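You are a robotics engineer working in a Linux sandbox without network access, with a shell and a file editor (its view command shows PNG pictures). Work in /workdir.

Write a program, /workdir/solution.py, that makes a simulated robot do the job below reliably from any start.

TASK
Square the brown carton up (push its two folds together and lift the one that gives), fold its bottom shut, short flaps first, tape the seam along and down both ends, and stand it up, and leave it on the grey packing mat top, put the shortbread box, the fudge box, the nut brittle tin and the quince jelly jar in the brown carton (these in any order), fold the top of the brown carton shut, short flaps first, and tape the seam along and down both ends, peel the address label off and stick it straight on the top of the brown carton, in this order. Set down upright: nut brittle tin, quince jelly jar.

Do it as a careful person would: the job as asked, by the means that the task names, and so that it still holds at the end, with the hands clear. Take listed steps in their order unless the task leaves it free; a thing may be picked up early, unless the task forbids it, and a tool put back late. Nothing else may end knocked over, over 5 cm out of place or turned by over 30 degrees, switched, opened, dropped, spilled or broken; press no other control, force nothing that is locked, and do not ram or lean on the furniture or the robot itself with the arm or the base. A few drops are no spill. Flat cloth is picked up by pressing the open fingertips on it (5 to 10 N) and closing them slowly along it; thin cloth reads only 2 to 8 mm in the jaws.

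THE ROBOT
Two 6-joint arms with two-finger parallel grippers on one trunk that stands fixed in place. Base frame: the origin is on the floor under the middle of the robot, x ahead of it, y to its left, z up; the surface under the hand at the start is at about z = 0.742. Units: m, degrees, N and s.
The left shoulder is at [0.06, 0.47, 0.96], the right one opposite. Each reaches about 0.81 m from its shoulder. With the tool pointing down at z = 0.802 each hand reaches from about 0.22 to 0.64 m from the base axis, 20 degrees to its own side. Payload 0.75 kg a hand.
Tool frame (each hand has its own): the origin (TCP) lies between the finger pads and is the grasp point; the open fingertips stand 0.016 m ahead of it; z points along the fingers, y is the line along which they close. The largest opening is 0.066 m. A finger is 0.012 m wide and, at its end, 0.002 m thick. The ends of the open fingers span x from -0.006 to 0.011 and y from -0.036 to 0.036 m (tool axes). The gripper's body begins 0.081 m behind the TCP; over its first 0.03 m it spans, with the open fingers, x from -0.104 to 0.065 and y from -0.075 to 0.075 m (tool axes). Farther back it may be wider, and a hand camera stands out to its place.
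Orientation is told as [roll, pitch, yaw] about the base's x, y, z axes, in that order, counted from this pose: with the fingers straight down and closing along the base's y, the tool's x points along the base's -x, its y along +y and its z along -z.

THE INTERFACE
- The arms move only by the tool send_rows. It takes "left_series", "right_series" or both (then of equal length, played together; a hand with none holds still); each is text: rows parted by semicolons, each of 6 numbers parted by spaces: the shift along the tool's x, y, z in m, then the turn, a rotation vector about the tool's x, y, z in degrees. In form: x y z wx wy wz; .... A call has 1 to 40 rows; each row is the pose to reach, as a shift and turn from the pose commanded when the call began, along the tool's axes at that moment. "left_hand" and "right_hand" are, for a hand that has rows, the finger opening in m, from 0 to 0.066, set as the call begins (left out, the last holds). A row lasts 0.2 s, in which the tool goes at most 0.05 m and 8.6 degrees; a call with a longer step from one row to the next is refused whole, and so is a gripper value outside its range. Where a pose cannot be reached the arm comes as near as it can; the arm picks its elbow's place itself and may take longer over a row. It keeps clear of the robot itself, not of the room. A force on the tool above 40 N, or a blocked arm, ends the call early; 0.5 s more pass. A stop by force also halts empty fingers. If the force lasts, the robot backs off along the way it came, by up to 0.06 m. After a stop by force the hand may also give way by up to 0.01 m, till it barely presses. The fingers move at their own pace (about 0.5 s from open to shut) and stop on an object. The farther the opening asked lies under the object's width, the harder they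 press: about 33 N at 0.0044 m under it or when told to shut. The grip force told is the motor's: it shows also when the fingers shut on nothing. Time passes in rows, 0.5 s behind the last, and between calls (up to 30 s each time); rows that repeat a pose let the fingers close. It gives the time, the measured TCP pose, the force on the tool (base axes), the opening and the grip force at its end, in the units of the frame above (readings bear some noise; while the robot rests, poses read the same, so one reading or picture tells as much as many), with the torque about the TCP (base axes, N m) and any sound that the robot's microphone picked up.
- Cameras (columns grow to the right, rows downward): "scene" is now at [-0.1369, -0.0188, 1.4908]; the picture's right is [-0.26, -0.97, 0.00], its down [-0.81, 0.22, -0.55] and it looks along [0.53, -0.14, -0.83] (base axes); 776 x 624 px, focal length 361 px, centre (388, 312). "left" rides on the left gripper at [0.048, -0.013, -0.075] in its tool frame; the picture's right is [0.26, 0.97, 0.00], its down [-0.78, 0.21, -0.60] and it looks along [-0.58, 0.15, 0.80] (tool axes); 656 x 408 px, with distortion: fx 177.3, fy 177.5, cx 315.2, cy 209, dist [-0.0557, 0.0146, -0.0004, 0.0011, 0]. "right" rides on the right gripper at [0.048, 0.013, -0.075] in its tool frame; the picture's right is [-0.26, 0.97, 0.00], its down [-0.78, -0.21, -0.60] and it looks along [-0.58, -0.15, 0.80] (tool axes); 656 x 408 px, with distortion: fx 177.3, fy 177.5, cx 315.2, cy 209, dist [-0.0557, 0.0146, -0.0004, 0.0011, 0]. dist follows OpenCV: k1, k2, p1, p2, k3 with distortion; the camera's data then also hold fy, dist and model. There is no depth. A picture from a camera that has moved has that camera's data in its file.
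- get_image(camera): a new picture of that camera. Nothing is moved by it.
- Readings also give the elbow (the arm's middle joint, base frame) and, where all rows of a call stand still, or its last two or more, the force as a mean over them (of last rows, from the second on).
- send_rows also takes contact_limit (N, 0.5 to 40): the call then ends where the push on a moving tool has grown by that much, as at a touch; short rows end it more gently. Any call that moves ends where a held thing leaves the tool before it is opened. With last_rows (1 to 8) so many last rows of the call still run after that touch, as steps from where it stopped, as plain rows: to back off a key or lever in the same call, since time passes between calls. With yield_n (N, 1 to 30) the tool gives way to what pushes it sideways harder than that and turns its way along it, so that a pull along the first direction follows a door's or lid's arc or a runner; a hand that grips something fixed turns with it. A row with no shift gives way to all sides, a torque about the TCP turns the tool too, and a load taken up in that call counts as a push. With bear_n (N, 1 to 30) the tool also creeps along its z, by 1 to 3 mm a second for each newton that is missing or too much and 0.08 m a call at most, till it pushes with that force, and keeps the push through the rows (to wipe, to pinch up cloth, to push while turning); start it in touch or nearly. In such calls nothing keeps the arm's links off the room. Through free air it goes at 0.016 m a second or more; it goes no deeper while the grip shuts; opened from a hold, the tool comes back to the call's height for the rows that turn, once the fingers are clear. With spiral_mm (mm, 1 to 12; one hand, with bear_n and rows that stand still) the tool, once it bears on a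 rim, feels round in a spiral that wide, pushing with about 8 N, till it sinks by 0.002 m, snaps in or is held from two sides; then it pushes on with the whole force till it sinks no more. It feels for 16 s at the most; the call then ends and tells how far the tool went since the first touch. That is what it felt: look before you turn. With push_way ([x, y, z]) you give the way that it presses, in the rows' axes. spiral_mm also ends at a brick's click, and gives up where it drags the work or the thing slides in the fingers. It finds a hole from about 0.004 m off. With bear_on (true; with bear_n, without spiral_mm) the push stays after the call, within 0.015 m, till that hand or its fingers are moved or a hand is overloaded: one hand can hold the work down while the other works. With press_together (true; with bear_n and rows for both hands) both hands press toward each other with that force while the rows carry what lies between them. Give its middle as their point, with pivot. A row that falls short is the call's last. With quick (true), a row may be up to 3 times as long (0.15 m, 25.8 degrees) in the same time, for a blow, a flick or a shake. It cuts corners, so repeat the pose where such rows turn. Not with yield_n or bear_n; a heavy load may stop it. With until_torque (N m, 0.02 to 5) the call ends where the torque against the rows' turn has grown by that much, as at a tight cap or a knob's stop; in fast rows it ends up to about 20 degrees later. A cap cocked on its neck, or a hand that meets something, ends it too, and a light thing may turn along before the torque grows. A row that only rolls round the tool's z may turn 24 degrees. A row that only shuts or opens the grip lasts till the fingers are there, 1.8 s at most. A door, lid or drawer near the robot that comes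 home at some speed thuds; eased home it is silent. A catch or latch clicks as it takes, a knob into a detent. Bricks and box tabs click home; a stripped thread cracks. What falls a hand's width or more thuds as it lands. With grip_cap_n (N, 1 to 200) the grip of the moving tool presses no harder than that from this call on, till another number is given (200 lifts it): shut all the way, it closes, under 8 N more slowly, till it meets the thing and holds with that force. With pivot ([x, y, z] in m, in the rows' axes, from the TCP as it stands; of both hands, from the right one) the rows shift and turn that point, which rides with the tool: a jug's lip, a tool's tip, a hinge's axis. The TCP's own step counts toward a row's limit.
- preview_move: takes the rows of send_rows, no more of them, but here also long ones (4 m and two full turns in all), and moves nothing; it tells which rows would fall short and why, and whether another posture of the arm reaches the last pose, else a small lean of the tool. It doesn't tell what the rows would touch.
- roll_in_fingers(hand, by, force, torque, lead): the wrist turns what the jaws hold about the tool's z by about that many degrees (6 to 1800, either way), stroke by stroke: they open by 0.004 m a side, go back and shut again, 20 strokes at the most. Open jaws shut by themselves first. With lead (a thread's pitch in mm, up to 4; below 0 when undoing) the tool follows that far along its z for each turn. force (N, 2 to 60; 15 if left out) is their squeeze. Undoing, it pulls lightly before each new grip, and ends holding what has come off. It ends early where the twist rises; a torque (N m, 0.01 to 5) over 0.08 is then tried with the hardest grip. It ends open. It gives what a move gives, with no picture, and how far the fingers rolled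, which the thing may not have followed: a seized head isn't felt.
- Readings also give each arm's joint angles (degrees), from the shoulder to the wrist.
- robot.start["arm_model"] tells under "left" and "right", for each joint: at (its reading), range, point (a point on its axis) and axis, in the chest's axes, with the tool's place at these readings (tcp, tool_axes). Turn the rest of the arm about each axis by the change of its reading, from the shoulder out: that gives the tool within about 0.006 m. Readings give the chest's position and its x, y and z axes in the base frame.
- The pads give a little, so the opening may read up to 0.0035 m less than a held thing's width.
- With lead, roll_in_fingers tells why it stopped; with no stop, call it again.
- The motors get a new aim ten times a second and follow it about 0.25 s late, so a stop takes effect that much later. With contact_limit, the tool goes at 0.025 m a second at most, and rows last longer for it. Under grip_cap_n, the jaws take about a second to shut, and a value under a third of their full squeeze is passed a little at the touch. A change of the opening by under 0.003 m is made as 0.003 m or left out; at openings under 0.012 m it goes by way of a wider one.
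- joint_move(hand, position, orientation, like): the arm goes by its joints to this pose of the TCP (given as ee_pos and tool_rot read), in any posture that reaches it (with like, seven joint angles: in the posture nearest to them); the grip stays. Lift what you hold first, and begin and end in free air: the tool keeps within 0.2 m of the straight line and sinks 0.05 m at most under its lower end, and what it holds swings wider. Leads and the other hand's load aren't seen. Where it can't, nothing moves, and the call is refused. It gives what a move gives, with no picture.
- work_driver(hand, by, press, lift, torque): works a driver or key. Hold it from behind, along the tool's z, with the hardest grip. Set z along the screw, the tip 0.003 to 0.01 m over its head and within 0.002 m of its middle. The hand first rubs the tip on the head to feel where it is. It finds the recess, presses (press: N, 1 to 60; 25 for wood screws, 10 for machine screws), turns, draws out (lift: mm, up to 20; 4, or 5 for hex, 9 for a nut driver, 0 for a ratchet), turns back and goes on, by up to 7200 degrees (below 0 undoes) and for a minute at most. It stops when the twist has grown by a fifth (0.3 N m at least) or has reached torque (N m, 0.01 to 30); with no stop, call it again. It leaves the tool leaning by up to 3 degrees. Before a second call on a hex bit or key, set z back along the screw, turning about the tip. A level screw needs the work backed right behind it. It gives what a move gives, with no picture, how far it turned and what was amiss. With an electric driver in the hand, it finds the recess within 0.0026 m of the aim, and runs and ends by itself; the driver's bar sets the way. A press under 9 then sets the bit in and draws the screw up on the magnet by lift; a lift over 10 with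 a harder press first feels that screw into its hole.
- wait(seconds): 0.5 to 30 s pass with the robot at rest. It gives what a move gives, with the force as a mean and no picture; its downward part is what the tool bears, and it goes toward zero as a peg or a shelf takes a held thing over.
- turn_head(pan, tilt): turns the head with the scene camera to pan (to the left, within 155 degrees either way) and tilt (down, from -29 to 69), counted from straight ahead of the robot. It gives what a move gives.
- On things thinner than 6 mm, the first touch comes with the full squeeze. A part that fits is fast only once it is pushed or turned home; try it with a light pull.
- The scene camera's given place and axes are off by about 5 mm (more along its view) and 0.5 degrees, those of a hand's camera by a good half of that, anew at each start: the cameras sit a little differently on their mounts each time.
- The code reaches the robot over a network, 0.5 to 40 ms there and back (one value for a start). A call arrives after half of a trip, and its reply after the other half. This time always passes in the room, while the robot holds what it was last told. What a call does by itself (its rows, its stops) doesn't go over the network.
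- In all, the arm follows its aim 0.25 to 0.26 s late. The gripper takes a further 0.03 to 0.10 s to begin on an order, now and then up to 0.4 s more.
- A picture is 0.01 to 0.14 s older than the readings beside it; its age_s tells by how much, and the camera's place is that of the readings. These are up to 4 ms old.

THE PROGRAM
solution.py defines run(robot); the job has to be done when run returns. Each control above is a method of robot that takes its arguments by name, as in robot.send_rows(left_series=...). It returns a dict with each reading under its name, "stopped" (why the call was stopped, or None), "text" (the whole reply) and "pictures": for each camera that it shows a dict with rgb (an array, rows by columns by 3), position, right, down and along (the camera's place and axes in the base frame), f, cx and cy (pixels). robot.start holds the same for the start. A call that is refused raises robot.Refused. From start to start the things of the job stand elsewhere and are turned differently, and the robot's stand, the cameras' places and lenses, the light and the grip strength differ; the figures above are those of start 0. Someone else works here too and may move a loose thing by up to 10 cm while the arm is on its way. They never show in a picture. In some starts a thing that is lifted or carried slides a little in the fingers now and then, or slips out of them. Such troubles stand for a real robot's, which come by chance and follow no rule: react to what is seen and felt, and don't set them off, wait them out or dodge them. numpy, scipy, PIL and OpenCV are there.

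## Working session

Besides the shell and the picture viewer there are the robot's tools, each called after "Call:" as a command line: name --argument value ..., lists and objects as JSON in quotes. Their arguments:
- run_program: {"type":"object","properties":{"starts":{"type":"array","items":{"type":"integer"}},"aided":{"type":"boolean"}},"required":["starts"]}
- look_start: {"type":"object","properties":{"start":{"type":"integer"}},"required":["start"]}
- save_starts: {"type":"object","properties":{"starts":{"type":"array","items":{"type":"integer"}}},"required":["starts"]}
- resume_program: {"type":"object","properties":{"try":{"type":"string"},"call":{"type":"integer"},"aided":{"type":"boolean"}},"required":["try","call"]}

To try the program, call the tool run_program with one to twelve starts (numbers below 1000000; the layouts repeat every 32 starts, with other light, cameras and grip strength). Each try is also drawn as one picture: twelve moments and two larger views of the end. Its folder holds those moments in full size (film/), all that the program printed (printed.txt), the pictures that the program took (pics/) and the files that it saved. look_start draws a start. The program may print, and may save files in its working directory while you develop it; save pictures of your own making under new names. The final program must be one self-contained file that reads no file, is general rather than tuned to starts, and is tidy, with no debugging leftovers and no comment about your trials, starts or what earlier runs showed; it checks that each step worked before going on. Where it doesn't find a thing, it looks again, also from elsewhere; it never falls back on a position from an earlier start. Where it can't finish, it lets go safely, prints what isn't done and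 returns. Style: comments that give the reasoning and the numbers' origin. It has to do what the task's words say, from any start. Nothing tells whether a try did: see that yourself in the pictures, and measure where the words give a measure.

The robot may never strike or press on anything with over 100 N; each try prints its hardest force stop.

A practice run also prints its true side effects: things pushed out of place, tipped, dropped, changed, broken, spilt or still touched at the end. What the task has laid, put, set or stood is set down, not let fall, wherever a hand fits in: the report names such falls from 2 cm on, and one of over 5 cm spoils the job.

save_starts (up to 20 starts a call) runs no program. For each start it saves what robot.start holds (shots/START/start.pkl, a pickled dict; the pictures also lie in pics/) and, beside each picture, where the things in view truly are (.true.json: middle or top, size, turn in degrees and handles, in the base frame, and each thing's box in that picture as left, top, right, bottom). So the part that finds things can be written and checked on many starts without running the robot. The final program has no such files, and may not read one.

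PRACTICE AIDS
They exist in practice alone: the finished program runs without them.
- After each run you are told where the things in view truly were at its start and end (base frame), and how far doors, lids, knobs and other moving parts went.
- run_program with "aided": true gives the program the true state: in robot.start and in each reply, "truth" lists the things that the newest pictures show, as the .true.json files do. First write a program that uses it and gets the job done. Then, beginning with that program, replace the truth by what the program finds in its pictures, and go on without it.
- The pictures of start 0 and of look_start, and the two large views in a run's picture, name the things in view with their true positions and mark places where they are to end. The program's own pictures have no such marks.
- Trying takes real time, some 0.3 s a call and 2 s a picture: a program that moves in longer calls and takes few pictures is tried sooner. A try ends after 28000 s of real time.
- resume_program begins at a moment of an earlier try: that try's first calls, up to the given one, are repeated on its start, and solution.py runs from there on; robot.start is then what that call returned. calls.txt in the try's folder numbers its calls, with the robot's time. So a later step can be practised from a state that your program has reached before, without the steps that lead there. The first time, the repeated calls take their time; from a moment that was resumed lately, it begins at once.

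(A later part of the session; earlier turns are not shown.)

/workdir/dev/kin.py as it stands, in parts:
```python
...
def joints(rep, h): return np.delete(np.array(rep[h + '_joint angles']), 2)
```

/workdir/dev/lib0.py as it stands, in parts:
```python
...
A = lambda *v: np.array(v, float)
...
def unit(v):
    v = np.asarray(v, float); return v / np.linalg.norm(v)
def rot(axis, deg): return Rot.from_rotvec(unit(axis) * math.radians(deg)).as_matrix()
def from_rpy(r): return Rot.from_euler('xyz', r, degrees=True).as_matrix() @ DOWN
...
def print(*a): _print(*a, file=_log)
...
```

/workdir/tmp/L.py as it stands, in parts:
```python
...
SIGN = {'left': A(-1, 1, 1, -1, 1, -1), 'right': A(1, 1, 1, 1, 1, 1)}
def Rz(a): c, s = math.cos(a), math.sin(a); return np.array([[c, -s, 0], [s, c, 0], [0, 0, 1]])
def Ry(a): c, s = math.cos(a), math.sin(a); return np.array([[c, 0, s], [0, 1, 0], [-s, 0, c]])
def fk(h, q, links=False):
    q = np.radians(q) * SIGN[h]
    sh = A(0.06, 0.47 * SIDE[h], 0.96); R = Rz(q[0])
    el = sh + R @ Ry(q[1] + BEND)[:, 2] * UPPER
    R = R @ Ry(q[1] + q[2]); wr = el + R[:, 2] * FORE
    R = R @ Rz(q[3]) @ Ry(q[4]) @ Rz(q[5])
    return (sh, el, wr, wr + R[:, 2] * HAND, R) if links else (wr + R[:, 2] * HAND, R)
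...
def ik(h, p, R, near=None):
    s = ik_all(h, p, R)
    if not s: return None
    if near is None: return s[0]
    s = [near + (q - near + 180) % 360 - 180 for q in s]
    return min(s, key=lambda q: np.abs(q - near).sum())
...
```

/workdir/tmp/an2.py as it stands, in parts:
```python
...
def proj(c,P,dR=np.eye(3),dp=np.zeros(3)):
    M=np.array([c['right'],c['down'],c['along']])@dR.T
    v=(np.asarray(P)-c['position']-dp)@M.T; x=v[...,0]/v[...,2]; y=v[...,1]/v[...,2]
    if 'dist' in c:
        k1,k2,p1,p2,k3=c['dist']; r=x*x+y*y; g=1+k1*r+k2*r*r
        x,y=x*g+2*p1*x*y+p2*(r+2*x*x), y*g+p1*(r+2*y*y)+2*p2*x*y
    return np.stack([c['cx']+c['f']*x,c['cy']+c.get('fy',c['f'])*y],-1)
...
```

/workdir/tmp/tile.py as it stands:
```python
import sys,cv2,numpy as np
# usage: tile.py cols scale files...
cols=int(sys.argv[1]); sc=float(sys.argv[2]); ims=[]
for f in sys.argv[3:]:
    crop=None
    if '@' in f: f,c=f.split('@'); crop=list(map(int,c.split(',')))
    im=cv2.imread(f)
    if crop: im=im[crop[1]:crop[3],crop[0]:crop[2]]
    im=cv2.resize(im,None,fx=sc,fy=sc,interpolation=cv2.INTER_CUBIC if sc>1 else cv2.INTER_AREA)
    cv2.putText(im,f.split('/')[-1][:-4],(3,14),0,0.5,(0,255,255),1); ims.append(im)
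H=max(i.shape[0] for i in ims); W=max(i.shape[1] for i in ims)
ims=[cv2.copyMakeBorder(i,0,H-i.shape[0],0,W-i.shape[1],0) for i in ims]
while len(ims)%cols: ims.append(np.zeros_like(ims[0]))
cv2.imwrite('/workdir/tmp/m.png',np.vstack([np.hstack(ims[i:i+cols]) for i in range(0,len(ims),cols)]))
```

View /workdir/tmp/m.png

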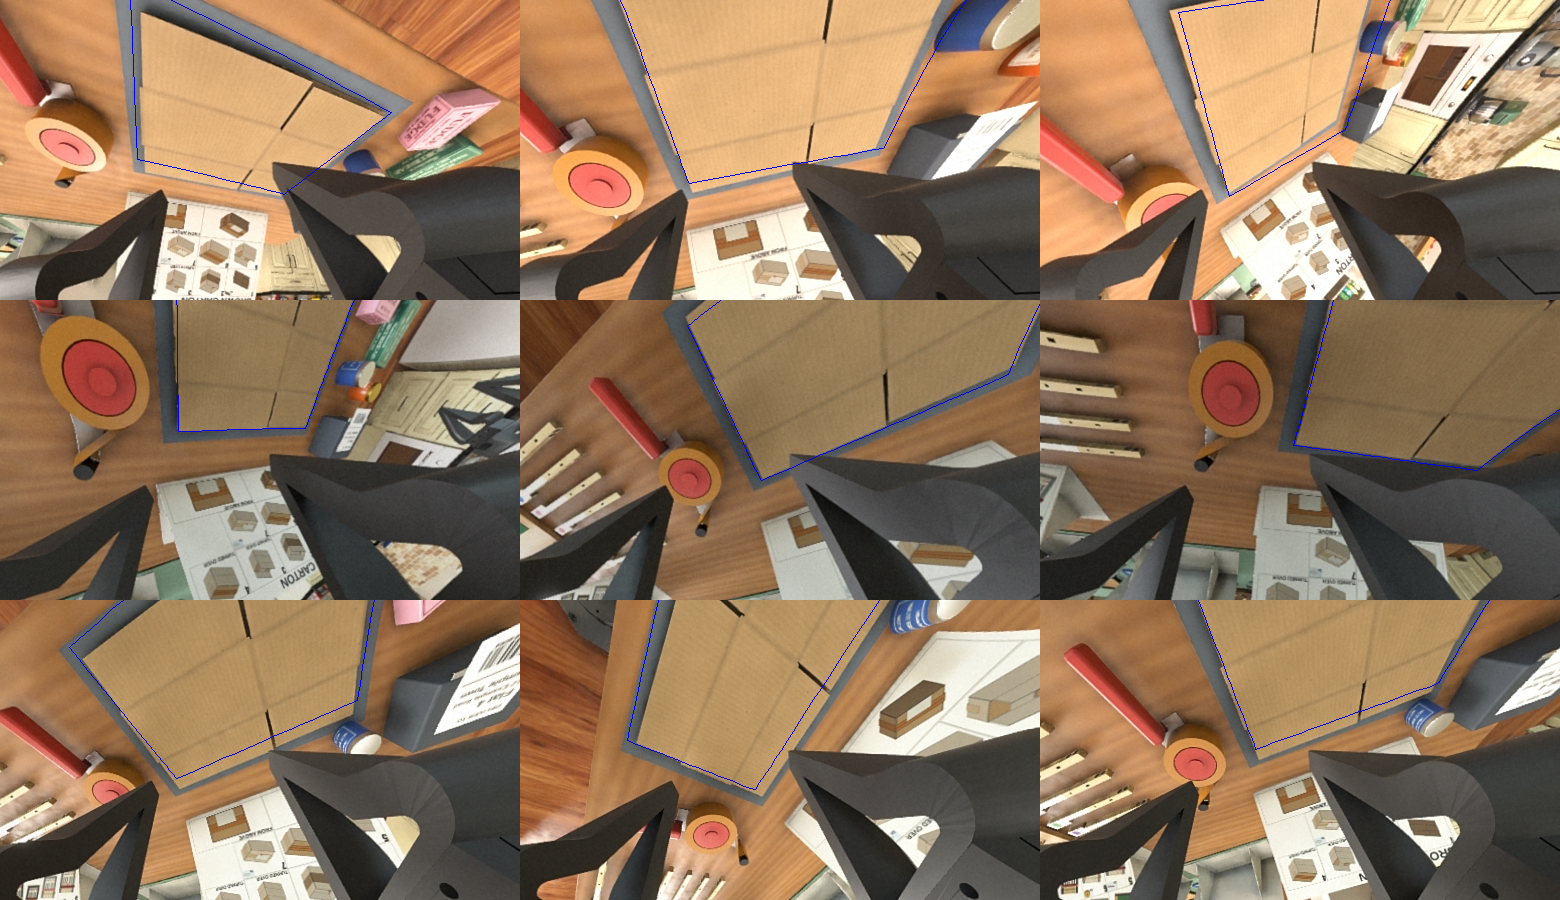

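```bash
cd /workdir/tmp; cat > an3.py <<'E'
from an2 import *
from scipy.ndimage import map_coordinates as mc
def segpts(segs,n=14):
    P=[];T=[]
    for a,b in segs:
        for t in np.linspace(0.06,0.94,n): P.append(a+(b-a)*t); T.append(unit(b-a))
    return np.array(P),np.array(T)
def rect(x0,x1,y0,y1,z):
    c=[A(x0,y0,z),A(x1,y0,z),A(x1,y1,z),A(x0,y1,z)]; return [(c[i],c[(i+1)%4]) for i in range(4)]
def fitcam(c,P,T,kind):
    im=c['rgb'].astype(float); s=im.sum(2)+1
    F=cv2.GaussianBlur((im[...,0]-im[...,2])/s,(0,0),0.7); V=cv2.GaussianBlur(s/3,(0,0),1)
    x=np.zeros(6)
    f=lambda x,P:proj(c,P,Rot.from_rotvec(x[:3]).as_matrix(),x[3:])
    for r in (18,12,6,3,2):
        u=f(x,P); t=f(x,P+T*1e-3)-u; n=np.c_[t[:,1],-t[:,0]]; n/=np.linalg.norm(n,axis=1)[:,None]
        ins=f(x,P+np.cross([0,0,1],T)*1e-3)-u; n*=np.sign((n*ins).sum(1))[:,None]
        o=np.arange(-r,r+.1,0.25); S=u[:,None]+n[:,None]*o[None,:,None]
        g=(mc(F,[(S+n[:,None])[...,1],(S+n[:,None])[...,0]],order=1)-mc(F,[(S-n[:,None])[...,1],(S-n[:,None])[...,0]],order=1))*kind[:,None]
        k=g.argmax(1); q=S[np.arange(len(P)),k]
        ok=(g.max(1)>0.06)&(u[:,0]>5)&(u[:,0]<650)&(u[:,1]>5)&(u[:,1]<400)&(mc(cv2.erode(V,np.ones((7,7))),[q[:,1],q[:,0]],order=1)>55)&((P-c['position'])@c['along']>0.05)
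        res=lambda x:np.r_[((f(x,P[ok])-q[ok])*n[ok]).sum(1),x[:3]/0.1,x[3:]/0.02]
        z=least_squares(res,x,loss='cauchy',f_scale=r/4); x=z.x
    return x,ok.sum(),np.median(np.abs(z.fun))
np.set_printoptions(precision=1)
if __name__=='__main__':
  for s in (3,14,26):
    D=pickle.load(open(f'../runs/010_start{s}/D.pkl','rb'))
    X,yL,my={3:(0.46,0.075,-0.11),14:(0.41,0.125,-0.06),26:(0.46,0.075,-0.11)}[s]
    P,T=segpts(rect(X-0.125,X+0.125,yL-0.369,yL-0.001,0.751)+rect(X-.15,X+.15,my-.21,my+.21,0.741)); kind=np.r_[np.ones(56),-np.ones(56)]
    for h in ('right','left'):
      for i in (1,9,17,25,33):
        c,t=D[i][2][h]; r=D[i][1]
        x,n,e=fitcam(c,P,T,kind); p=np.array(r[h+'_ee_pos']); R=from_rpy(r[h+'_tool_rot'])
        dR=Rot.from_rotvec(x[:3]).as_matrix(); dp=c['position']+x[3:]+dR@(p-c['position'])-p
        if n>35: print(s,h,n,'%.2f'%e,'tcp err',dp*1000,'rot(tool)',np.degrees(R.T@x[:3]),'q',joints(r,h).round())
E
python3 an3.py
```

```text
3 right 76 0.29 tcp err [-4.6 -9.5 -0.3] rot(tool) [-1.4  2.3  2.5] q [ 51.  -4. 118. -20.  46.  28.]
3 right 72 0.23 tcp err [-5.8 -5.8  2.9] rot(tool) [-2.   0.9  2. ] q [29.  5. 99. 17. 49. 22.]
3 right 67 0.23 tcp err [-4.9 -2.9  3.6] rot(tool) [-2.2  1.8  1.9] q [30. 16. 91.  2. 61. 22.]
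3 right 75 0.38 tcp err [-4.5 -6.6  6.6] rot(tool) [-3.4  1.9  0.5] q [42.  5. 96. 11. 81. 24.]
3 right 65 0.25 tcp err [ 3.7 -4.2  3. ] rot(tool) [-2.7 -1.3  2.6] q [  2.  -5. 131.  51.  45. -37.]
3 left 45 0.28 tcp err [ -1.5  10.6 -13.4] rot(tool) [-0.9 -1.1  1.1] q [22. 17. 86. 12. 70. -6.]
3 left 46 0.25 tcp err [ -5.6 -14.5  19.6] rot(tool) [-5.6  1.3  2.7] q [33. 16. 85. 11. 50.  9.]
3 left 61 0.45 tcp err [10.2 10.1 -3.3] rot(tool) [1.5 2.6 2. ] q [ 17. -11. 128.  38.  48. -41.]
14 right 65 0.38 tcp err [-14.6  16.8  30.7] rot(tool) [ 4.1 -0.   0.8] q [  7.  15.  82.  30.  79. -19.]
14 right 41 0.21 tcp err [-57.7  22.1  54.1] rot(tool) [-2.6 -1.3  1.2] q [ 52.  24.  86. -32.  82.  97.]
14 right 55 0.20 tcp err [ 4.9 -0.3 -6.9] rot(tool) [ 0.1 -0.5  0.3] q [32. 18. 78.  1. 88. 45.]
14 right 58 0.24 tcp err [-13.5  25.8  15.4] rot(tool) [3.9 0.7 0.4] q [ 19.  23.  80.  42.  68. -37.]
14 left 38 0.22 tcp err [32.1 38.4 39.6] rot(tool) [-1.2 10.8 -0.8] q [29. 22. 76.  4. 89. 62.]
14 left 54 0.26 tcp err [-7.4 64.  80.6] rot(tool) [-1.6  7.9 -5.4] q [ 20. -21. 129.  24.  48.  46.]
14 left 43 0.30 tcp err [-16.8  -0.7  51.2] rot(tool) [-3.6  1.6 -3.7] q [ 23.   1. 102.   6.  64.  -3.]
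14 left 55 0.37 tcp err [-0.8  0.9  2.8] rot(tool) [-0.2  0.4 -3.8] q [28.  8. 98. 16. 68. 43.]
26 right 71 0.27 tcp err [ 2.5 -2.2 -0.2] rot(tool) [-0.6  4.6 -0.9] q [ 44.  22.  71. -10.  80.  56.]
26 right 69 0.26 tcp err [ 0.2 -1.6  7.8] rot(tool) [-4.7 -1.  -1.1] q [ 29.  34.  62.  15.  81. -24.]
26 right 66 0.31 tcp err [12.7  1.1  1.5] rot(tool) [3.5 4.4 0.6] q [37. 11. 90. -4. 68. 85.]
26 right 89 0.27 tcp err [ 6.3 -5.5  4.6] rot(tool) [-3.4  0.7  1.7] q [ 30. -10. 122.  32.  41.  -1.]
26 right 64 0.28 tcp err [-5.5 -5.  -4.7] rot(tool) [-1.8  2.7  0.7] q [ 33.  -6. 110. -11.  57.  42.]
26 left 50 0.32 tcp err [ -0.7 -13.6  14. ] rot(tool) [-1.5  1.5 -3.7] q [45. 11. 84. -1. 85. 77.]
26 left 40 0.38 tcp err [31.8 32.1 20.4] rot(tool) [ 1.7  8.1 -5. ] q [ 31. -16. 135.  23.  33.  39.]
```

```bash
cd /workdir/tmp; cat > an4.py <<'E'
from L import *
import builtins,pickle; print=builtins.print
np.set_printoptions(precision=2)
def loads(h,q):
    sh,el,wr,tc,R=fk(h,q,True); qq=np.radians(q)*SIGN[h]; ay=Rz(qq[0])[:,1]; af=unit(wr-el); aw=Rz(qq[0])@Ry(qq[1]+qq[2])@Rz(qq[3])[:,1]
    m=lambda p,o,a: np.cross(p-o,A(0,0,-1))@a
    g=wr+R[:,2]*0.1
    return A(0, m(g,sh,ay)+0.6*m(wr,sh,ay)+1.2*m(el,sh,ay), m(g,el,ay)+0.6*m(wr,el,ay), m(g,wr,af), m(g,wr,aw),0)*SIGN[h]
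rows=[[] for j in range(6)]
for k,s in enumerate((3,14,26)):
    D=pickle.load(open(f'../runs/010_start{s}/D.pkl','rb'))
    for h in ('left','right'):
        lead=np.zeros(6)
        for i in range(1,len(D)):
            (p0,R0),(p1,R1)=D[i-1][0][h],D[i][0][h]; r=D[i][1]; qm=ik(h,np.array(r[h+'_ee_pos']),from_rpy(r[h+'_tool_rot']),joints(r,h))
            w=Rot.from_matrix(R0.T@R1).as_rotvec(); q=ik(h,p0,R0,joints(D[i-1][1],h))
            for t in np.linspace(0.1,1,10):
                q2=ik(h,p0+(p1-p0)*t,R0@Rot.from_rotvec(w*t).as_matrix(),q); lead=np.clip(lead+(q2-q)/A(.2,.6,.5,.25,.25,.2),-1,1); q=q2
            L=loads(h,q)
            for j in range(6):
                if abs(lead[j])==1: rows[j].append((qm[j]-q[j],L[j],lead[j],2*k+(h=='left')))
for j in range(6):
    e,L,s,k=np.array(rows[j]).T
    X=np.c_[np.ones_like(e),L,s,s*abs(L)]; c=np.linalg.lstsq(X,e,rcond=None)[0]; r=e-X@c
    print(j,c,'L',L.min().round(2),L.max().round(2),'std',r.std().round(2),'per arm',A(*[r[k==i].mean() for i in range(6)]),'within',np.mean([r[k==i].std() for i in range(6)]).round(2))
E
python3 an4.py
```

```text
0 [ 0.02  0.   -0.1   0.  ] L 0.0 0.0 std 0.15 per arm [ 0.04 -0.01 -0.07  0.01 -0.03  0.05] within 0.14
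1 [ 0.16  0.9  -0.22 -0.62] L 0.3 1.24 std 0.21 per arm [ 0.08 -0.03 -0.13  0.05  0.06 -0.03] within 0.19
2 [ 0.23  0.64 -1.39  1.84] L 0.42 0.53 std 0.3 per arm [-0.14  0.06  0.19 -0.11 -0.12  0.12] within 0.26
3 [-0.02  5.55 -0.12 -2.21] L -0.06 0.06 std 0.16 per arm [-0.13 -0.01  0.05  0.03  0.04  0.04] within 0.14
4 [-0.07  2.91 -0.22 -0.65] L -0.04 0.05 std 0.24 per arm [ 0.17 -0.01 -0.15  0.01  0.09 -0.13] within 0.21
5 [ 0.07  0.   -0.16  0.  ] L 0.0 0.0 std 0.23 per arm [ 0.14  0.03 -0.12 -0.05 -0.07  0.05] within 0.2
```

```bash
cd /workdir; cat > dev/base.py <<'E'
import math

import cv2
import numpy as np
from scipy.ndimage import map_coordinates
from scipy.optimize import least_squares
from scipy.spatial.transform import Rotation


# ---------------------------------------------------------------- geometry

def vec(*v):
    return np.array(v, float)


EX, EY, EZ = np.eye(3)
DOWN = np.diag([-1.0, 1.0, -1.0])  # the tool's axes at roll = pitch = yaw = 0


def unit(v):
    return np.asarray(v, float) / np.linalg.norm(v)


def cos(deg):
    return math.cos(math.radians(deg))


def sin(deg):
    return math.sin(math.radians(deg))


def wrap(deg, period=360.0):
    return (deg + period / 2) % period - period / 2


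def rx(deg):
    c, s = cos(deg), sin(deg)
    return np.array([[1, 0, 0], [0, c, -s], [0, s, c]])


def ry(deg):
    c, s = cos(deg), sin(deg)
    return np.array([[c, 0, s], [0, 1, 0], [-s, 0, c]])


def rz(deg):
    c, s = cos(deg), sin(deg)
    return np.array([[c, -s, 0], [s, c, 0], [0, 0, 1]])


def turn(rotvec):
    return Rotation.from_rotvec(rotvec, degrees=True).as_matrix()


def turn_between(Ra, Rb):
    """Rotation vector (degrees, in Ra's axes) that takes Ra to Rb."""
    return Rotation.from_matrix(Ra.T @ Rb).as_rotvec(degrees=True)


def from_rpy(rpy):
    return rz(rpy[2]) @ ry(rpy[1]) @ rx(rpy[0]) @ DOWN


def to_rpy(R):
    return Rotation.from_matrix(R @ DOWN).as_euler("xyz", degrees=True)


def heading(v):
    return math.degrees(math.atan2(v[1], v[0]))


def aim(azimuth, tilt, roll=0.0):
    """Tool axes with the fingers leaning `tilt` out of the vertical toward `azimuth`.

    At roll 0 the jaws close level and the tall camera bracket (tool -x) is on the upper side.
    """
    return rz(azimuth) @ ry(-tilt) @ DOWN @ rz(roll)


def put(point, R, part):
    """TCP pose that puts `part` (a point in tool axes) at `point`."""
    return np.asarray(point, float) - R @ part, R


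# ---------------------------------------------------------------- arm model
# Link lengths and joint ranges are those of robot.start["arm_model"].

HANDS = ("left", "right")
SHOULDER = {"left": vec(0.06, 0.47, 0.96), "right": vec(0.06, -0.47, 0.96)}
SENSE = {"left": vec(-1, 1, 1, -1, 1, -1), "right": np.ones(6)}
UPPER_ARM, FOREARM, WRIST_TO_TCP = math.hypot(0.3, 0.06), 0.3, 0.2
ELBOW_KINK = math.degrees(math.atan2(0.06, 0.3))
JOINT_LOW, JOINT_HIGH = vec(-175, -104, 2, -175, -105, -175), vec(175, 70, 178, 175, 126, 175)


def links(hand, q):
    """Elbow, wrist and TCP positions and the tool's axes at the joint angles q."""
    q = q * SENSE[hand]
    elbow = SHOULDER[hand] + (rz(q[0]) @ ry(q[1] + ELBOW_KINK))[:, 2] * UPPER_ARM
    R = rz(q[0]) @ ry(q[1] + q[2])
    wrist = elbow + R[:, 2] * FOREARM
    R = R @ rz(q[3]) @ ry(q[4]) @ rz(q[5])
    return elbow, wrist, wrist + R[:, 2] * WRIST_TO_TCP, R


def solve_joints(hand, p, R, near=None):
    """Joint angles for a TCP pose, in the posture nearest to `near`; None out of reach."""
    d = p - R[:, 2] * WRIST_TO_TCP - SHOULDER[hand]
    c = (d @ d - UPPER_ARM ** 2 - FOREARM ** 2) / (2 * UPPER_ARM * FOREARM)
    if abs(c) > 1:
        return None
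    bend = math.acos(c)
    lean = math.atan2(math.hypot(d[0], d[1]), d[2])
    lean -= math.atan2(FOREARM * math.sin(bend), UPPER_ARM + FOREARM * c)
    arm = [heading(d), math.degrees(lean) - ELBOW_KINK, math.degrees(bend) + ELBOW_KINK]
    W = (rz(arm[0]) @ ry(arm[1] + arm[2])).T @ R
    pitch = math.degrees(math.acos(min(1.0, max(-1.0, W[2, 2]))))
    both = [vec(*arm, heading(s * W[:, 2]), s * pitch, heading([-s * W[2, 0], s * W[2, 1]])) * SENSE[hand]
            for s in (1, -1)]
    if near is None:
        return both[0]
    return min((near + wrap(q - near) for q in both), key=lambda q: np.abs(q - near).sum())


def joint_margin(q):
    return -1.0 if q is None else min((q - JOINT_LOW).min(), (JOINT_HIGH - q).min())


def joint_lag(hand, q, way):
    """How far (degrees) each joint rests from its command after it has moved `way` (-1 to 1).

    A soft joint sags with the weight that it bears and trails by its friction, which grows
    with that weight too. The factors are a least-squares fit to free moves of these arms.
    """
    elbow, wrist, _, R = links(hand, q)
    a = q * SENSE[hand]
    lift_axis = rz(a[0])[:, 1]
    pitch_axis = (rz(a[0]) @ ry(a[1] + a[2]) @ rz(a[3]))[:, 1]
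    gripper = wrist + R[:, 2] * 0.1
    shoulder = np.cross(EZ, gripper + 0.6 * wrist + 1.2 * elbow - 2.8 * SHOULDER[hand]) @ lift_axis
    moment = np.cross(EZ, gripper - wrist)
    roll, pitch = moment @ unit(wrist - elbow) * SENSE[hand][3], moment @ pitch_axis
    sag = vec(0, 0.16 + 0.9 * shoulder, 0.53, 5.5 * roll, 2.9 * pitch - 0.07, 0.05)
    friction = vec(0.1, 0.22 + 0.62 * abs(shoulder), 0.5, 0.12 + 2.2 * abs(roll), 0.24, 0.16)
    return sag - friction * way


# ---------------------------------------------------------------- moving

class Stuck(Exception):
    """A step that did not work and cannot be tried again."""


class Arm:
    """What is wanted of one arm (goal) and what the robot was last told (command)."""

    def __init__(self, hand):
        self.hand = hand
        self.goal = self.command = self.q = None
        self.way = np.zeros(6)   # the way in which each joint last moved
        self.trim = np.zeros(3)  # what the lag model misses at this place

    def row(self, p, R):
        """Take the next goal; return the command that brings the soft arm there."""
        q = solve_joints(self.hand, p + self.trim, R, self.q)
        self.goal = (p, R)
        if q is None or joint_margin(q) < 0:
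            return p + self.trim, R
        self.way = np.clip(self.way + (q - self.q) / 0.15, -1, 1)
        self.q = q
        return links(self.hand, q - joint_lag(self.hand, q, self.way))[2:]


class Body:
    """Both arms and the head. Poses are (position, axes); None keeps what is there."""

    def __init__(self, robot):
        self.robot = robot
        self.now = robot.start
        self.arm = {hand: Arm(hand) for hand in HANDS}
        self.take_over()

    def take_over(self):
        """After a stop the robot commands the measured pose: go on from there."""
        for hand, arm in self.arm.items():
            arm.goal = arm.command = self.pose(hand)
            arm.q, arm.way, arm.trim = self.joints(hand), np.zeros(6), np.zeros(3)

    def pose(self, hand):
        return vec(*self.now[hand + "_ee_pos"]), from_rpy(self.now[hand + "_tool_rot"])

    def goal(self, hand):
        return self.arm[hand].goal

    def joints(self, hand):
        return np.delete(self.now[hand + "_joint angles"], 2)

    def where(self, hand, part):
        p, R = self.pose(hand)
        return p + R @ part

    def lag(self, hand):
        """Measured minus wanted position: what the hand touches pushes it this way."""
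        return self.pose(hand)[0] - self.goal(hand)[0]

    def opening(self, hand):
        return self.now[hand + "_opening"]

    def send(self, goals, jaws, options):
        """Play equally long lists of goals; False if the robot stopped on the way."""
        rows = {hand: [] for hand in goals}
        last = {hand: self.arm[hand].command for hand in goals}
        for poses in zip(*goals.values()):
            new = {hand: self.arm[hand].row(*pose) for hand, pose in zip(goals, poses)}
            parts = max(steps_between(last[hand], new[hand], 0.048, 8.3) for hand in goals)
            for hand in goals:
                rows[hand] += between(last[hand], new[hand], parts)
            last = new
        for first in range(0, len(next(iter(rows.values()))), 40):
            call = {hand + "_hand": float(width) for hand, width in jaws.items()}
            for hand in goals:
                p0, R0 = self.arm[hand].command
                chunk = rows[hand][first:first + 40]
                call[hand + "_series"] = ";".join(
                    " ".join("%.6f" % v for v in (*(R0.T @ (p - p0)), *turn_between(R0, R))) for p, R in chunk)
                self.arm[hand].command = chunk[-1]
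            self.now = self.robot.send_rows(**call, **options)
            if self.now["stopped"]:
                self.take_over()
                return False
        return True

    def move_both(self, waypoints, jaws=None, step=0.035, swing=6.5, **options):
        """Straight lines through waypoints ({hand: pose}), the hands in step with each other."""
        jaws = jaws or {}
        at = {hand: self.goal(hand) for hand in HANDS if hand in jaws or any(hand in w for w in waypoints)}
        goals = {hand: [] for hand in at}
        for waypoint in waypoints:
            to = {}
            for hand, (p0, R0) in at.items():
                p, R = waypoint.get(hand, (None, None))
                to[hand] = (p0 if p is None else np.asarray(p, float), R0 if R is None else R)
            parts = max(steps_between(at[hand], to[hand], step, swing) for hand in at)
            for hand in at:
                goals[hand] += between(at[hand], to[hand], parts)
            at = to
        return self.send(goals, jaws, options)

    def move(self, hand, *poses, jaws=None, **options):
        return self.move_both([{hand: pose} for pose in poses], None if jaws is None else {hand: jaws}, **options)

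    def shift(self, hand, by, **options):
        return self.move(hand, (self.goal(hand)[0] + by, None), **options)

    def grip(self, hand, width, **options):
        return self.move(hand, (None, None), (None, None), jaws=width, **options)

    def settle(self, *hands, within=0.0015):
        """In free air: trim away the last millimetres between reading and goal."""
        for _ in range(3):
            off = [hand for hand in hands if np.linalg.norm(self.lag(hand)) > within]
            if not off:
                return
            for hand in off:
                self.arm[hand].trim = np.clip(self.arm[hand].trim - 0.8 * self.lag(hand), -0.015, 0.015)
            self.move_both([{hand: (None, None) for hand in off}])

    def wait(self, seconds):
        self.now = self.robot.wait(seconds=seconds)

    def picture(self, camera):
        return self.robot.get_image(camera=camera)["pictures"][camera]


def steps_between(a, b, step, swing):
    return max(1, math.ceil(max(np.linalg.norm(b[0] - a[0]) / step,
                                np.linalg.norm(turn_between(a[1], b[1])) / swing)))


def between(a, b, parts):
    w = turn_between(a[1], b[1])
    return [(a[0] + (b[0] - a[0]) * t, a[1] @ turn(w * t)) for t in np.arange(1, parts + 1) / parts]


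E
cat > dev/dbg.py <<'E'
import time, pickle
np.set_printoptions(precision=4, suppress=True, linewidth=200)
_log = open('log.txt', 'w', buffering=1)
def log(*a): print(*[(np.round(x, 4) if isinstance(x, (np.ndarray, float)) else x) for x in a], file=_log)
TRUTH = {}
class Spy:
    def __init__(s, r): s.r = r; s.start = r.start; s.Refused = r.Refused; s.n = 0; s.note(r.start)
    def note(s, rep):
        t = rep.get('truth') or []
        if isinstance(t, dict): t = t['things']
        for x in t: TRUTH[x['name']] = dict(x, n=s.n)
        TRUTH['n'] = s.n
    def __getattr__(s, name):
        def f(**k):
            rep = getattr(s.r, name)(**k); s.n += 1; s.note(rep)
            if rep.get('stopped'): log('STOP', s.n, rep['stopped'][:110])
            for l in rep['text'].split('\n'):
                if 'sound' in l or 'heard' in l or 'micro' in l: log('SOUND', s.n, l)
            return rep
        return f
def snap(b, name, cam='scene'):
    p = b.picture(cam); cv2.imwrite(name + '.png', p['rgb'][:, :, ::-1]); pickle.dump((p, dict(TRUTH), {k: v for k, v in b.now.items() if k != 'pictures'}), open(name + '.pkl', 'wb')); return p
SHOW = ['brown carton']
def show(b, tag=''):
    o = []; n = TRUTH['n']
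    for k, x in TRUTH.items():
        if k != 'n' and 'now' in x and 'carton' in k and x['n'] == n and abs(x['now']) > 0.6 and 'back wall' not in k: o.append(k.split()[3][0] + k.split()[2][0].upper() + '%.0f' % x['now'])
    o.sort()
    for k in SHOW:
        x = TRUTH.get(k)
        if x and x['n'] == n: o.append('%s%s y%.0f t%s' % (k[-3:], x.get('centre', x.get('top')), x['yaw'], x.get('tilt')))
    L = b.now
    log('#%d' % n, tag, ' '.join(o), '| ' + ' '.join('%s e%s F%s' % (h[0], np.round(b.lag(h) * 1000).astype(int), np.round(L[h + '_wrist_force']).astype(int)) for h in HANDS))
E
cat > dev/e4.py <<'E'
def run(robot):
    robot = Spy(robot); b = Body(robot)
    robot.turn_head(pan=-5, tilt=50)
    X, yL = 0.46, 0.075; Y = yL - 0.26; hx = X - 0.051; hz = 0.752
    RL = aim(-90, 0, 45); TIP = vec(0.002, 0, 0.016)
    RR = aim(0, 35, 90); RR = RR if RR[1, 0] < 0 else aim(0, 35, -90)
    w = 0.05; O = vec(0.002, w / 2 + 0.001, 0.016)
    b.move_both([{'right': ([0.36, Y, 0.95], RR), 'left': ([0.42, 0.1, 0.95], RL)}, {'right': put([hx - 0.092, Y, 0.76], RR, O), 'left': put([X, yL - 0.022, 0.78], RL, TIP)}], {'left': 0.0, 'right': w})
    show(b, 'pre'); b.settle('left', 'right'); show(b, 'set')
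    b.move_both([{'right': put([hx - 0.092, Y, 0.733], RR, O), 'left': put([X, yL - 0.022, 0.742], RL, TIP)}], step=0.008); show(b, 'down')
    T = lambda: log('   tip', b.where('right', O))
    T(); z0 = b.where('right', O)[2]; hz = z0 + 0.011
    b.move('right', put([hx - 0.092, Y, z0 + 0.004], RR, O), step=0.005); b.settle('right'); show(b, 'hover'); T()
    b.move('right', put([hx - 0.060, Y, z0 + 0.004], RR, O), step=0.005); show(b, 'in'); T()
    def arc(a, r=0.058, R=RR): return put([hx - r * cos(a), Y, hz + r * sin(a)], R, O)
    for a in (5, 15, 30, 45):
        b.move('right', arc(a), step=0.005); show(b, 'a%d' % a); T()
    snap(b, 'a1')
    b.move('right', arc(30), arc(15, 0.08), arc(20, 0.1), step=0.01); show(b, 'rel')
    b.wait(3); show(b, 'wait')
    a = -TRUTH['brown carton back bottom flap']['now']
    b.move('right', arc(a - 12, 0.09), arc(a - 12, 0.06), arc(35, 0.05), step=0.01); show(b, 're')
    b.move('right', put([hx - 0.025 * cos(55) + 0.005, Y, hz + 0.025 * sin(55)], RR, TIP), step=0.01, jaws=0.02); show(b, 'deep')
    b.grip('right', 0.0); show(b, 'grip'); log(b.opening('right'))
    p = b.goal('right')[0].copy()
    for th in (8, 16, 30, 45):
        b.move('right', (p + vec(0, 0.15 * (1 - cos(th)), 0.15 * sin(th)), None), step=0.01); show(b, 'lift%d' % th)
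        if th in (16, 45): snap(b, 'b%d' % th)
    b.grip('right', 0.04); show(b, 'open')
    b.shift('right', -0.1 * RR[:, 2]); show(b, 'away')
    b.wait(3); show(b, 'wait'); snap(b, 'c')
E
cat dev/base.py dev/dbg.py dev/e4.py > solution.py
```

```text
(no output)
```

Call:
run_program --starts '[3]' --aided true

```text
start 3: the program ran to its end; ended at 40 s after 28 calls; force stops 2, the hardest at 49 N; side effects: none; picture: runs/011_start3/film.png
truly, at the start (base frame, m): grey packing mat top top [0.46, -0.11, 0.741], turned -90.0 degrees; shortbread box middle [0.375, 0.25, 0.76], turned -2.0 degrees; brown carton inside top [0.415, -0.035, 0.82], turned -90.0 degrees; fudge box middle [0.316, 0.156, 0.758], turned 25.0 degrees; nut brittle tin middle [0.424, 0.127, 0.771], turned -161.0 degrees; quince jelly jar middle [0.48, 0.274, 0.769], turned -54.0 degrees; address label middle [0.58, 0.2, 0.815], turned -90.0 degrees; brown carton front bottom flap middle [0.371, -0.035, 0.743], turned to 0.0 degrees (shut 90.0, open 0.0); brown carton left bottom flap middle [0.375, 0.0, 0.75], turned to 0.0 degrees (shut 90.0, open 0.0); brown carton back bottom flap middle [0.371, -0.185, 0.752], turned to 0.0 degrees (shut 90.0, open 0.0); brown carton left wall middle [0.46, 0.0, 0.75], turned to 2.0 degrees (shut 90.0, open 0.0); brown carton back wall middle [0.46, -0.185, 0.752], turned to 178.0 degrees (shut 90.0, open 0.0); label feeder middle [0.606, 0.2, 0.777], turned -90.0 degrees; brown carton left top flap middle [0.545, 0.0, 0.75], turned to 0.0 degrees (shut 90.0, open 0.0); brown carton front top flap middle [0.549, -0.035, 0.743], turned to 0.0 degrees (shut 90.0, open 0.0); brown carton back top flap middle [0.549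, -0.185, 0.752], turned to 0.0 degrees (shut 90.0, open 0.0)
truly, at the end (base frame, m): grey packing mat top top [0.46, -0.11, 0.741], turned -90.0 degrees; shortbread box middle [0.375, 0.25, 0.76], turned -2.0 degrees; brown carton inside top [0.426, -0.039, 0.82], turned -85.0 degrees; fudge box middle [0.316, 0.156, 0.758], turned 25.0 degrees; nut brittle tin middle [0.424, 0.127, 0.771], turned -161.0 degrees; quince jelly jar middle [0.48, 0.274, 0.769], turned -54.0 degrees; address label middle [0.58, 0.2, 0.815], turned -90.0 degrees; brown carton left wall middle [0.467, 0.0, 0.75], turned to 2.0 degrees (shut 90.0, open 0.0); brown carton left bottom flap middle [0.383, -0.008, 0.75], turned to 0.0 degrees (shut 90.0, open 0.0); brown carton left top flap middle [0.552, 0.008, 0.75], turned to 0.0 degrees (shut 90.0, open 0.0); brown carton front bottom flap middle [0.382, -0.043, 0.743], turned to 0.0 degrees (shut 90.0, open 0.0); brown carton front top flap middle [0.559, -0.027, 0.743], turned to 0.0 degrees (shut 90.0, open 0.0); label feeder middle [0.606, 0.2, 0.777], turned -90.0 degrees; brown carton back bottom flap middle [0.396, -0.192, 0.753], turned to -1.0 degrees (shut 90.0, open 0.0); brown carton back wall middle [0.485, -0.184, 0.752], turned to 178.0 degrees (shut 90.0, open 0.0); brown carton back top flap middle [0.573, -0.176, 0.752], turned to 0.0 degrees (shut 90.0, open 0.0)
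truly, parts that move: brown carton front bottom flap turns from 90 (shut) to 0 (open) degrees: 0 at the start, 0 to 0 on the way, 0 at the end; brown carton left bottom flap turns from 90 (shut) to 0 (open) degrees: 0 at the start, 0 to 0 on the way, 0 at the end; brown carton back bottom flap turns from 90 (shut) to 0 (open) degrees: 0 at the start, -2.4 to 0 on the way, -1 at the end; brown carton left wall turns from 90 (shut) to 0 (open) degrees: 2 at the start, 2 to 2 on the way, 2 at the end; brown carton back wall turns from 90 (shut) to 0 (open) degrees: 178 at the start, 178 to 178 on the way, 178 at the end; brown carton left top flap turns from 90 (shut) to 0 (open) degrees: 0 at the start, 0 to 0 on the way, 0 at the end; brown carton front top flap turns from 90 (shut) to 0 (open) degrees: 0 at the start, 0 to 0 on the way, 0 at the end; brown carton back top flap turns from 90 (shut) to 0 (open) degrees: 0 at the start, 0 to 0 on the way, 0 at the end
```

```bash
cd /workdir; R=$(ls -d runs/*|tail -1); cut -c1-200 $R/log.txt; python3 tmp/tile.py 2 1.5 $R/{a1,b16,b45,c}.png@200,150,600,420
```

```text
#2 pre wL2 | l e[ 4 -3 10] F[-7  7  1] r e[ 2  6 10] F[1 1 2]
#4 set wL2 | l e[0 0 1] F[  9 -10  -2] r e[1 0 0] F[0 2 0]
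STOP 5 stopped in row 5 (right hand): the force on the tool passed its limit at 49 N (the readings are from after the
#5 down wL2 | l e[0 0 0] F[ 1 -1  5] r e[0 0 0] F[-1  2  5]
   tip [ 0.3185 -0.1842  0.7432]
#7 hover wL2 | l e[0 0 0] F[ 2 -2  3] r e[1 0 0] F[0 1 2]
   tip [ 0.3177 -0.1839  0.7469]
#8 in bB-1 wL2 | l e[1 1 0] F[ 7 -7  2] r e[0 0 0] F[-2 -5  2]
   tip [ 0.3491 -0.1842  0.7467]
#9 a5 bB-2 wL2 | l e[1 1 1] F[ 6 -6  0] r e[ 0 -1 -1] F[-1  0 -4]
   tip [ 0.3518 -0.1852  0.758 ]
#10 a15 bB-1 wL2 | l e[1 1 0] F[ 5 -6  1] r e[ 1 -1  1] F[-1  0 -4]
   tip [ 0.3543 -0.1851  0.77  ]
#11 a30 bB-1 wL2 | l e[1 1 0] F[ 4 -5  0] r e[ 1 -1  1] F[-1 -1 -5]
   tip [ 0.3597 -0.1856  0.7839]
#12 a45 bB-1 wL2 | l e[1 2 0] F[ 4 -4  1] r e[ 0 -1  1] F[-1  0 -4]
   tip [ 0.3686 -0.1852  0.7955]
#14 rel bB-1 wL2 | l e[1 2 0] F[ 4 -4  0] r e[ 1 -1  0] F[ 4  4 -4]
#15 wait bB-1 wL2 | l e[1 2 0] F[ 2 -4  1] r e[ 1 -2  1] F[ 2  3 -4]
STOP 16 stopped in row 9 (right hand): the force on the tool passed its limit at 40 N (the readings are from after the
#16 re bB-1 wL2 | l e[0 0 0] F[0 0 1] r e[0 0 0] F[0 1 0]
#17 deep bB-1 wL2 | l e[0 0 0] F[-1  0  0] r e[2 2 5] F[-3 -3  2]
#18 grip bB-1 wL2 | l e[0 0 0] F[ 0 -1  0] r e[2 3 5] F[-2 -3  2]
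0.0
#19 lift8 bB-1 wL2 | l e[0 0 0] F[1 0 1] r e[2 2 6] F[ 0  0 -4]
#20 lift16 bB-1 wL2 | l e[0 0 0] F[ 0 -1  0] r e[2 1 7] F[ 0 -1 -5]
#22 lift30 bB-1 wL2 | l e[0 0 0] F[-1  0 -1] r e[1 2 6] F[ 1  0 -4]
#23 lift45 bB-1 wL2 | l e[0 0 0] F[ 0  0 -1] r e[0 2 6] F[ 1  0 -4]
#25 open bB-1 wL2 | l e[0 0 0] F[-1  0  1] r e[0 3 7] F[ 0  1 -3]
#26 away bB-1 wL2 | l e[0 0 0] F[0 1 0] r e[-1  2  4] F[ 0  0 -3]
#27 wait bB-1 wL2 | l e[0 0 0] F[ 0  0 -1] r e[-1  3  5] F[ 1  1 -2]
```

```bash
cd /workdir; python3 - <<'E'
s=open('dev/base.py').read()
s=s.replace('''    def wait(self, seconds):''','''    def jump(self, hand, p, R, like=None):
        """Go by the joints. This also makes the robot's command exactly known again."""
        arm = self.arm[hand]
        q = solve_joints(hand, p, R, arm.q if like is None else like)
        self.now = self.robot.joint_move(hand=hand, position=[float(v) for v in p],
                                         orientation=[float(v) for v in to_rpy(R)],
                                         like=[float(v) for v in np.insert(q, 2, 0.0)])
        arm.goal = arm.command = (np.asarray(p, float), R)
        arm.q, arm.way, arm.trim = q, np.zeros(6), np.zeros(3)
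        if self.now["stopped"]:
            self.take_over()

    def touch(self, hand, way, most, step=0.003, give=0.0025):
        """Creep along `way` until the hand stays `give` behind; False if nothing is met.

        The lag shows a touch of 2 to 5 N, which the friction in the force reading would hide.
        """
        before = self.lag(hand) @ way
        for _ in range(math.ceil(most / step)):
            if not self.shift(hand, way * step) or before - self.lag(hand) @ way > give:
                return True
        return False

    def wait(self, seconds):''')
open('dev/base.py','w').write(s)
s=open('dev/e4.py').read()
s=s.replace("    b.move_both([{'right': ([0.36","    for h in HANDS: b.jump(h, *b.pose(h)); show(b, 'sync')\n    b.move_both([{'right': ([0.36")
s=s.replace("""b.move_both([{'right': put([hx - 0.092, Y, 0.733], RR, O), 'left': put([X, yL - 0.022, 0.742], RL, TIP)}], step=0.008); show(b, 'down')""","""b.shift('left', -0.02 * EZ); b.touch('left', -EZ, 0.03); b.shift('left', -0.008 * EZ); b.touch('right', -EZ, 0.03); show(b, 'down')""")
s=s.replace("put([X, yL - 0.022, 0.78], RL, TIP)}], {'left': 0.0,","put([X, yL - 0.022, 0.78], RL, TIP)}], {'left': 0.06,").replace("RL = aim(-90, 0, 45)","RL = aim(-90, 0, 0)")
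s=s.replace("hx - 0.060, Y, z0 + 0.004","hx - 0.064, Y, z0 + 0.004").replace("a = -TRUTH['brown carton back bottom flap']['now']","a = -TRUTH['brown carton back bottom flap']['now']\n    if a < 8: return")
open('dev/e4.py','w').write(s)
E
cat dev/base.py dev/dbg.py dev/e4.py > solution.py
```

```text
(no output)
```

Call:
run_program --starts '[3]' --aided true

```text
start 3: the program ran to its end; ended at 29 s after 25 calls; force stops 0; side effects: parcel left is still touched; picture: runs/012_start3/film.png
truly, at the start (base frame, m): grey packing mat top top [0.46, -0.11, 0.741], turned -90.0 degrees; shortbread box middle [0.375, 0.25, 0.76], turned -2.0 degrees; brown carton inside top [0.415, -0.035, 0.82], turned -90.0 degrees; fudge box middle [0.316, 0.156, 0.758], turned 25.0 degrees; nut brittle tin middle [0.424, 0.127, 0.771], turned -161.0 degrees; quince jelly jar middle [0.48, 0.274, 0.769], turned -54.0 degrees; address label middle [0.58, 0.2, 0.815], turned -90.0 degrees; brown carton front bottom flap middle [0.371, -0.035, 0.743], turned to 0.0 degrees (shut 90.0, open 0.0); brown carton left bottom flap middle [0.375, 0.0, 0.75], turned to 0.0 degrees (shut 90.0, open 0.0); brown carton back bottom flap middle [0.371, -0.185, 0.752], turned to 0.0 degrees (shut 90.0, open 0.0); brown carton left wall middle [0.46, 0.0, 0.75], turned to 2.0 degrees (shut 90.0, open 0.0); brown carton back wall middle [0.46, -0.185, 0.752], turned to 178.0 degrees (shut 90.0, open 0.0); label feeder middle [0.606, 0.2, 0.777], turned -90.0 degrees; brown carton left top flap middle [0.545, 0.0, 0.75], turned to 0.0 degrees (shut 90.0, open 0.0); brown carton front top flap middle [0.549, -0.035, 0.743], turned to 0.0 degrees (shut 90.0, open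 0.0); brown carton back top flap middle [0.549, -0.185, 0.752], turned to 0.0 degrees (shut 90.0, open 0.0)
truly, at the end (base frame, m): grey packing mat top top [0.46, -0.11, 0.741], turned -90.0 degrees; shortbread box middle [0.375, 0.25, 0.76], turned -2.0 degrees; brown carton inside top [0.428, -0.039, 0.82], turned -85.0 degrees; fudge box middle [0.316, 0.156, 0.758], turned 25.0 degrees; nut brittle tin middle [0.424, 0.127, 0.771], turned -161.0 degrees; quince jelly jar middle [0.48, 0.274, 0.769], turned -54.0 degrees; address label middle [0.58, 0.2, 0.815], turned -90.0 degrees; brown carton left wall middle [0.47, 0.0, 0.75], turned to 2.0 degrees (shut 90.0, open 0.0); brown carton back bottom flap middle [0.397, -0.192, 0.752], turned to -0.1 degrees (shut 90.0, open 0.0); brown carton left bottom flap middle [0.385, -0.007, 0.75], turned to 0.0 degrees (shut 90.0, open 0.0); brown carton left top flap middle [0.554, 0.007, 0.75], turned to 0.0 degrees (shut 90.0, open 0.0); brown carton right bottom flap middle [0.404, -0.227, 0.746], turned to 0.4 degrees (shut 90.0, open 0.0); brown carton front bottom flap middle [0.384, -0.043, 0.743], turned to 0.1 degrees (shut 90.0, open 0.0); brown carton back wall middle [0.485, -0.184, 0.752], turned to 178.0 degrees (shut 90.0, open 0.0); label feeder middle [0.606, 0.2, 0.777], turned -90.0 degrees; brown carton back top flap middle [0.574, -0.177, 0.752], turned to 0.1 degrees (shut 90.0, open 0.0)
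truly, parts that move: brown carton front bottom flap turns from 90 (shut) to 0 (open) degrees: 0 at the start, 0 to 0.1 on the way, 0.1 at the end; brown carton left bottom flap turns from 90 (shut) to 0 (open) degrees: 0 at the start, 0 to 0 on the way, 0 at the end; brown carton back bottom flap turns from 90 (shut) to 0 (open) degrees: 0 at the start, -6.6 to 0 on the way, -0.1 at the end; brown carton left wall turns from 90 (shut) to 0 (open) degrees: 2 at the start, 2 to 2 on the way, 2 at the end; brown carton back wall turns from 90 (shut) to 0 (open) degrees: 178 at the start, 178 to 178 on the way, 178 at the end; brown carton left top flap turns from 90 (shut) to 0 (open) degrees: 0 at the start, 0 to 0 on the way, 0 at the end; brown carton front top flap turns from 90 (shut) to 0 (open) degrees: 0 at the start, 0 to 0 on the way, -0 at the end; brown carton back top flap turns from 90 (shut) to 0 (open) degrees: 0 at the start, 0 to 0.1 on the way, 0.1 at the end
```

```bash
cd /workdir; R=$(ls -d runs/*|tail -1); cut -c1-200 $R/log.txt; python3 tmp/tile.py 2 1.5 $R/{a1,b16,b45,c}.png@200,150,600,420
```

```text
#2 sync wL2 | l e[ 0  0 -2] F[0 0 2] r e[0 0 0] F[-1  0  0]
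#3 sync wL2 | l e[ 0  0 -2] F[0 0 2] r e[ 0  1 -3] F[0 0 3]
#4 pre wL2 | l e[ 2 -1  1] F[-8  8  0] r e[3 2 0] F[1 1 1]
#5 set wL2 | l e[ 0 -1 -1] F[ 9 -8 -3] r e[ 0  0 -1] F[ 2  5 -4]
#16 down wL2 | l e[-1  0  9] F[-4  5 17] r e[-2 -1  1] F[-4 -7  9]
   tip [ 0.3155 -0.1862  0.7431]
#17 hover wL2 | l e[-1  0  9] F[-3  5 17] r e[0 1 1] F[ 2  2 -4]
   tip [ 0.3169 -0.1838  0.7479]
#18 in wL2 | l e[ 0 -1 10] F[-2  3 18] r e[-4  1 -1] F[-4 -4  1]
   tip [ 0.3407 -0.1843  0.7459]
#19 a5 bB-6 wL2 | l e[ 1 -1 10] F[-3  3 18] r e[-4 -1 -3] F[-1 -1 -6]
   tip [ 0.3473 -0.1864  0.7563]
#20 a15 bB-6 wL2 | l e[ 1 -1 11] F[-2  3 17] r e[-4 -1 -3] F[-1 -1 -7]
   tip [ 0.3489 -0.1862  0.7657]
#21 a30 bB-7 wL2 | l e[ 2 -1 11] F[-2  3 17] r e[-4 -2 -3] F[-2 -1 -6]
   tip [ 0.3541 -0.1868  0.7806]
#22 a45 wL2 | l e[ 2 -1 10] F[-2  2 14] r e[-2 -1  1] F[ 0  0 -4]
   tip [ 0.3662 -0.1856  0.7961]
#24 rel wL2 | l e[ 2 -1 10] F[-2  2 14] r e[-1 -1  0] F[ 3  4 -3]
#25 wait wL2 | l e[ 2 -1 10] F[-1  3 15] r e[-2 -2  0] F[ 2  5 -4][ WARN:0@0.034] global loadsave.cpp:275 findDecoder imread_('runs/012_start3/b16.png'): can't open/read file: check file path/integrity
Traceback (most recent call last):
  File "/workdir/tmp/tile.py", line 8, in <module>
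    if crop: im=im[crop[1]:crop[3],crop[0]:crop[2]]
                ~~^^^^^^^^^^^^^^^^^^^^^^^^^^^^^^^^^
TypeError: 'NoneType' object is not subscriptable
```

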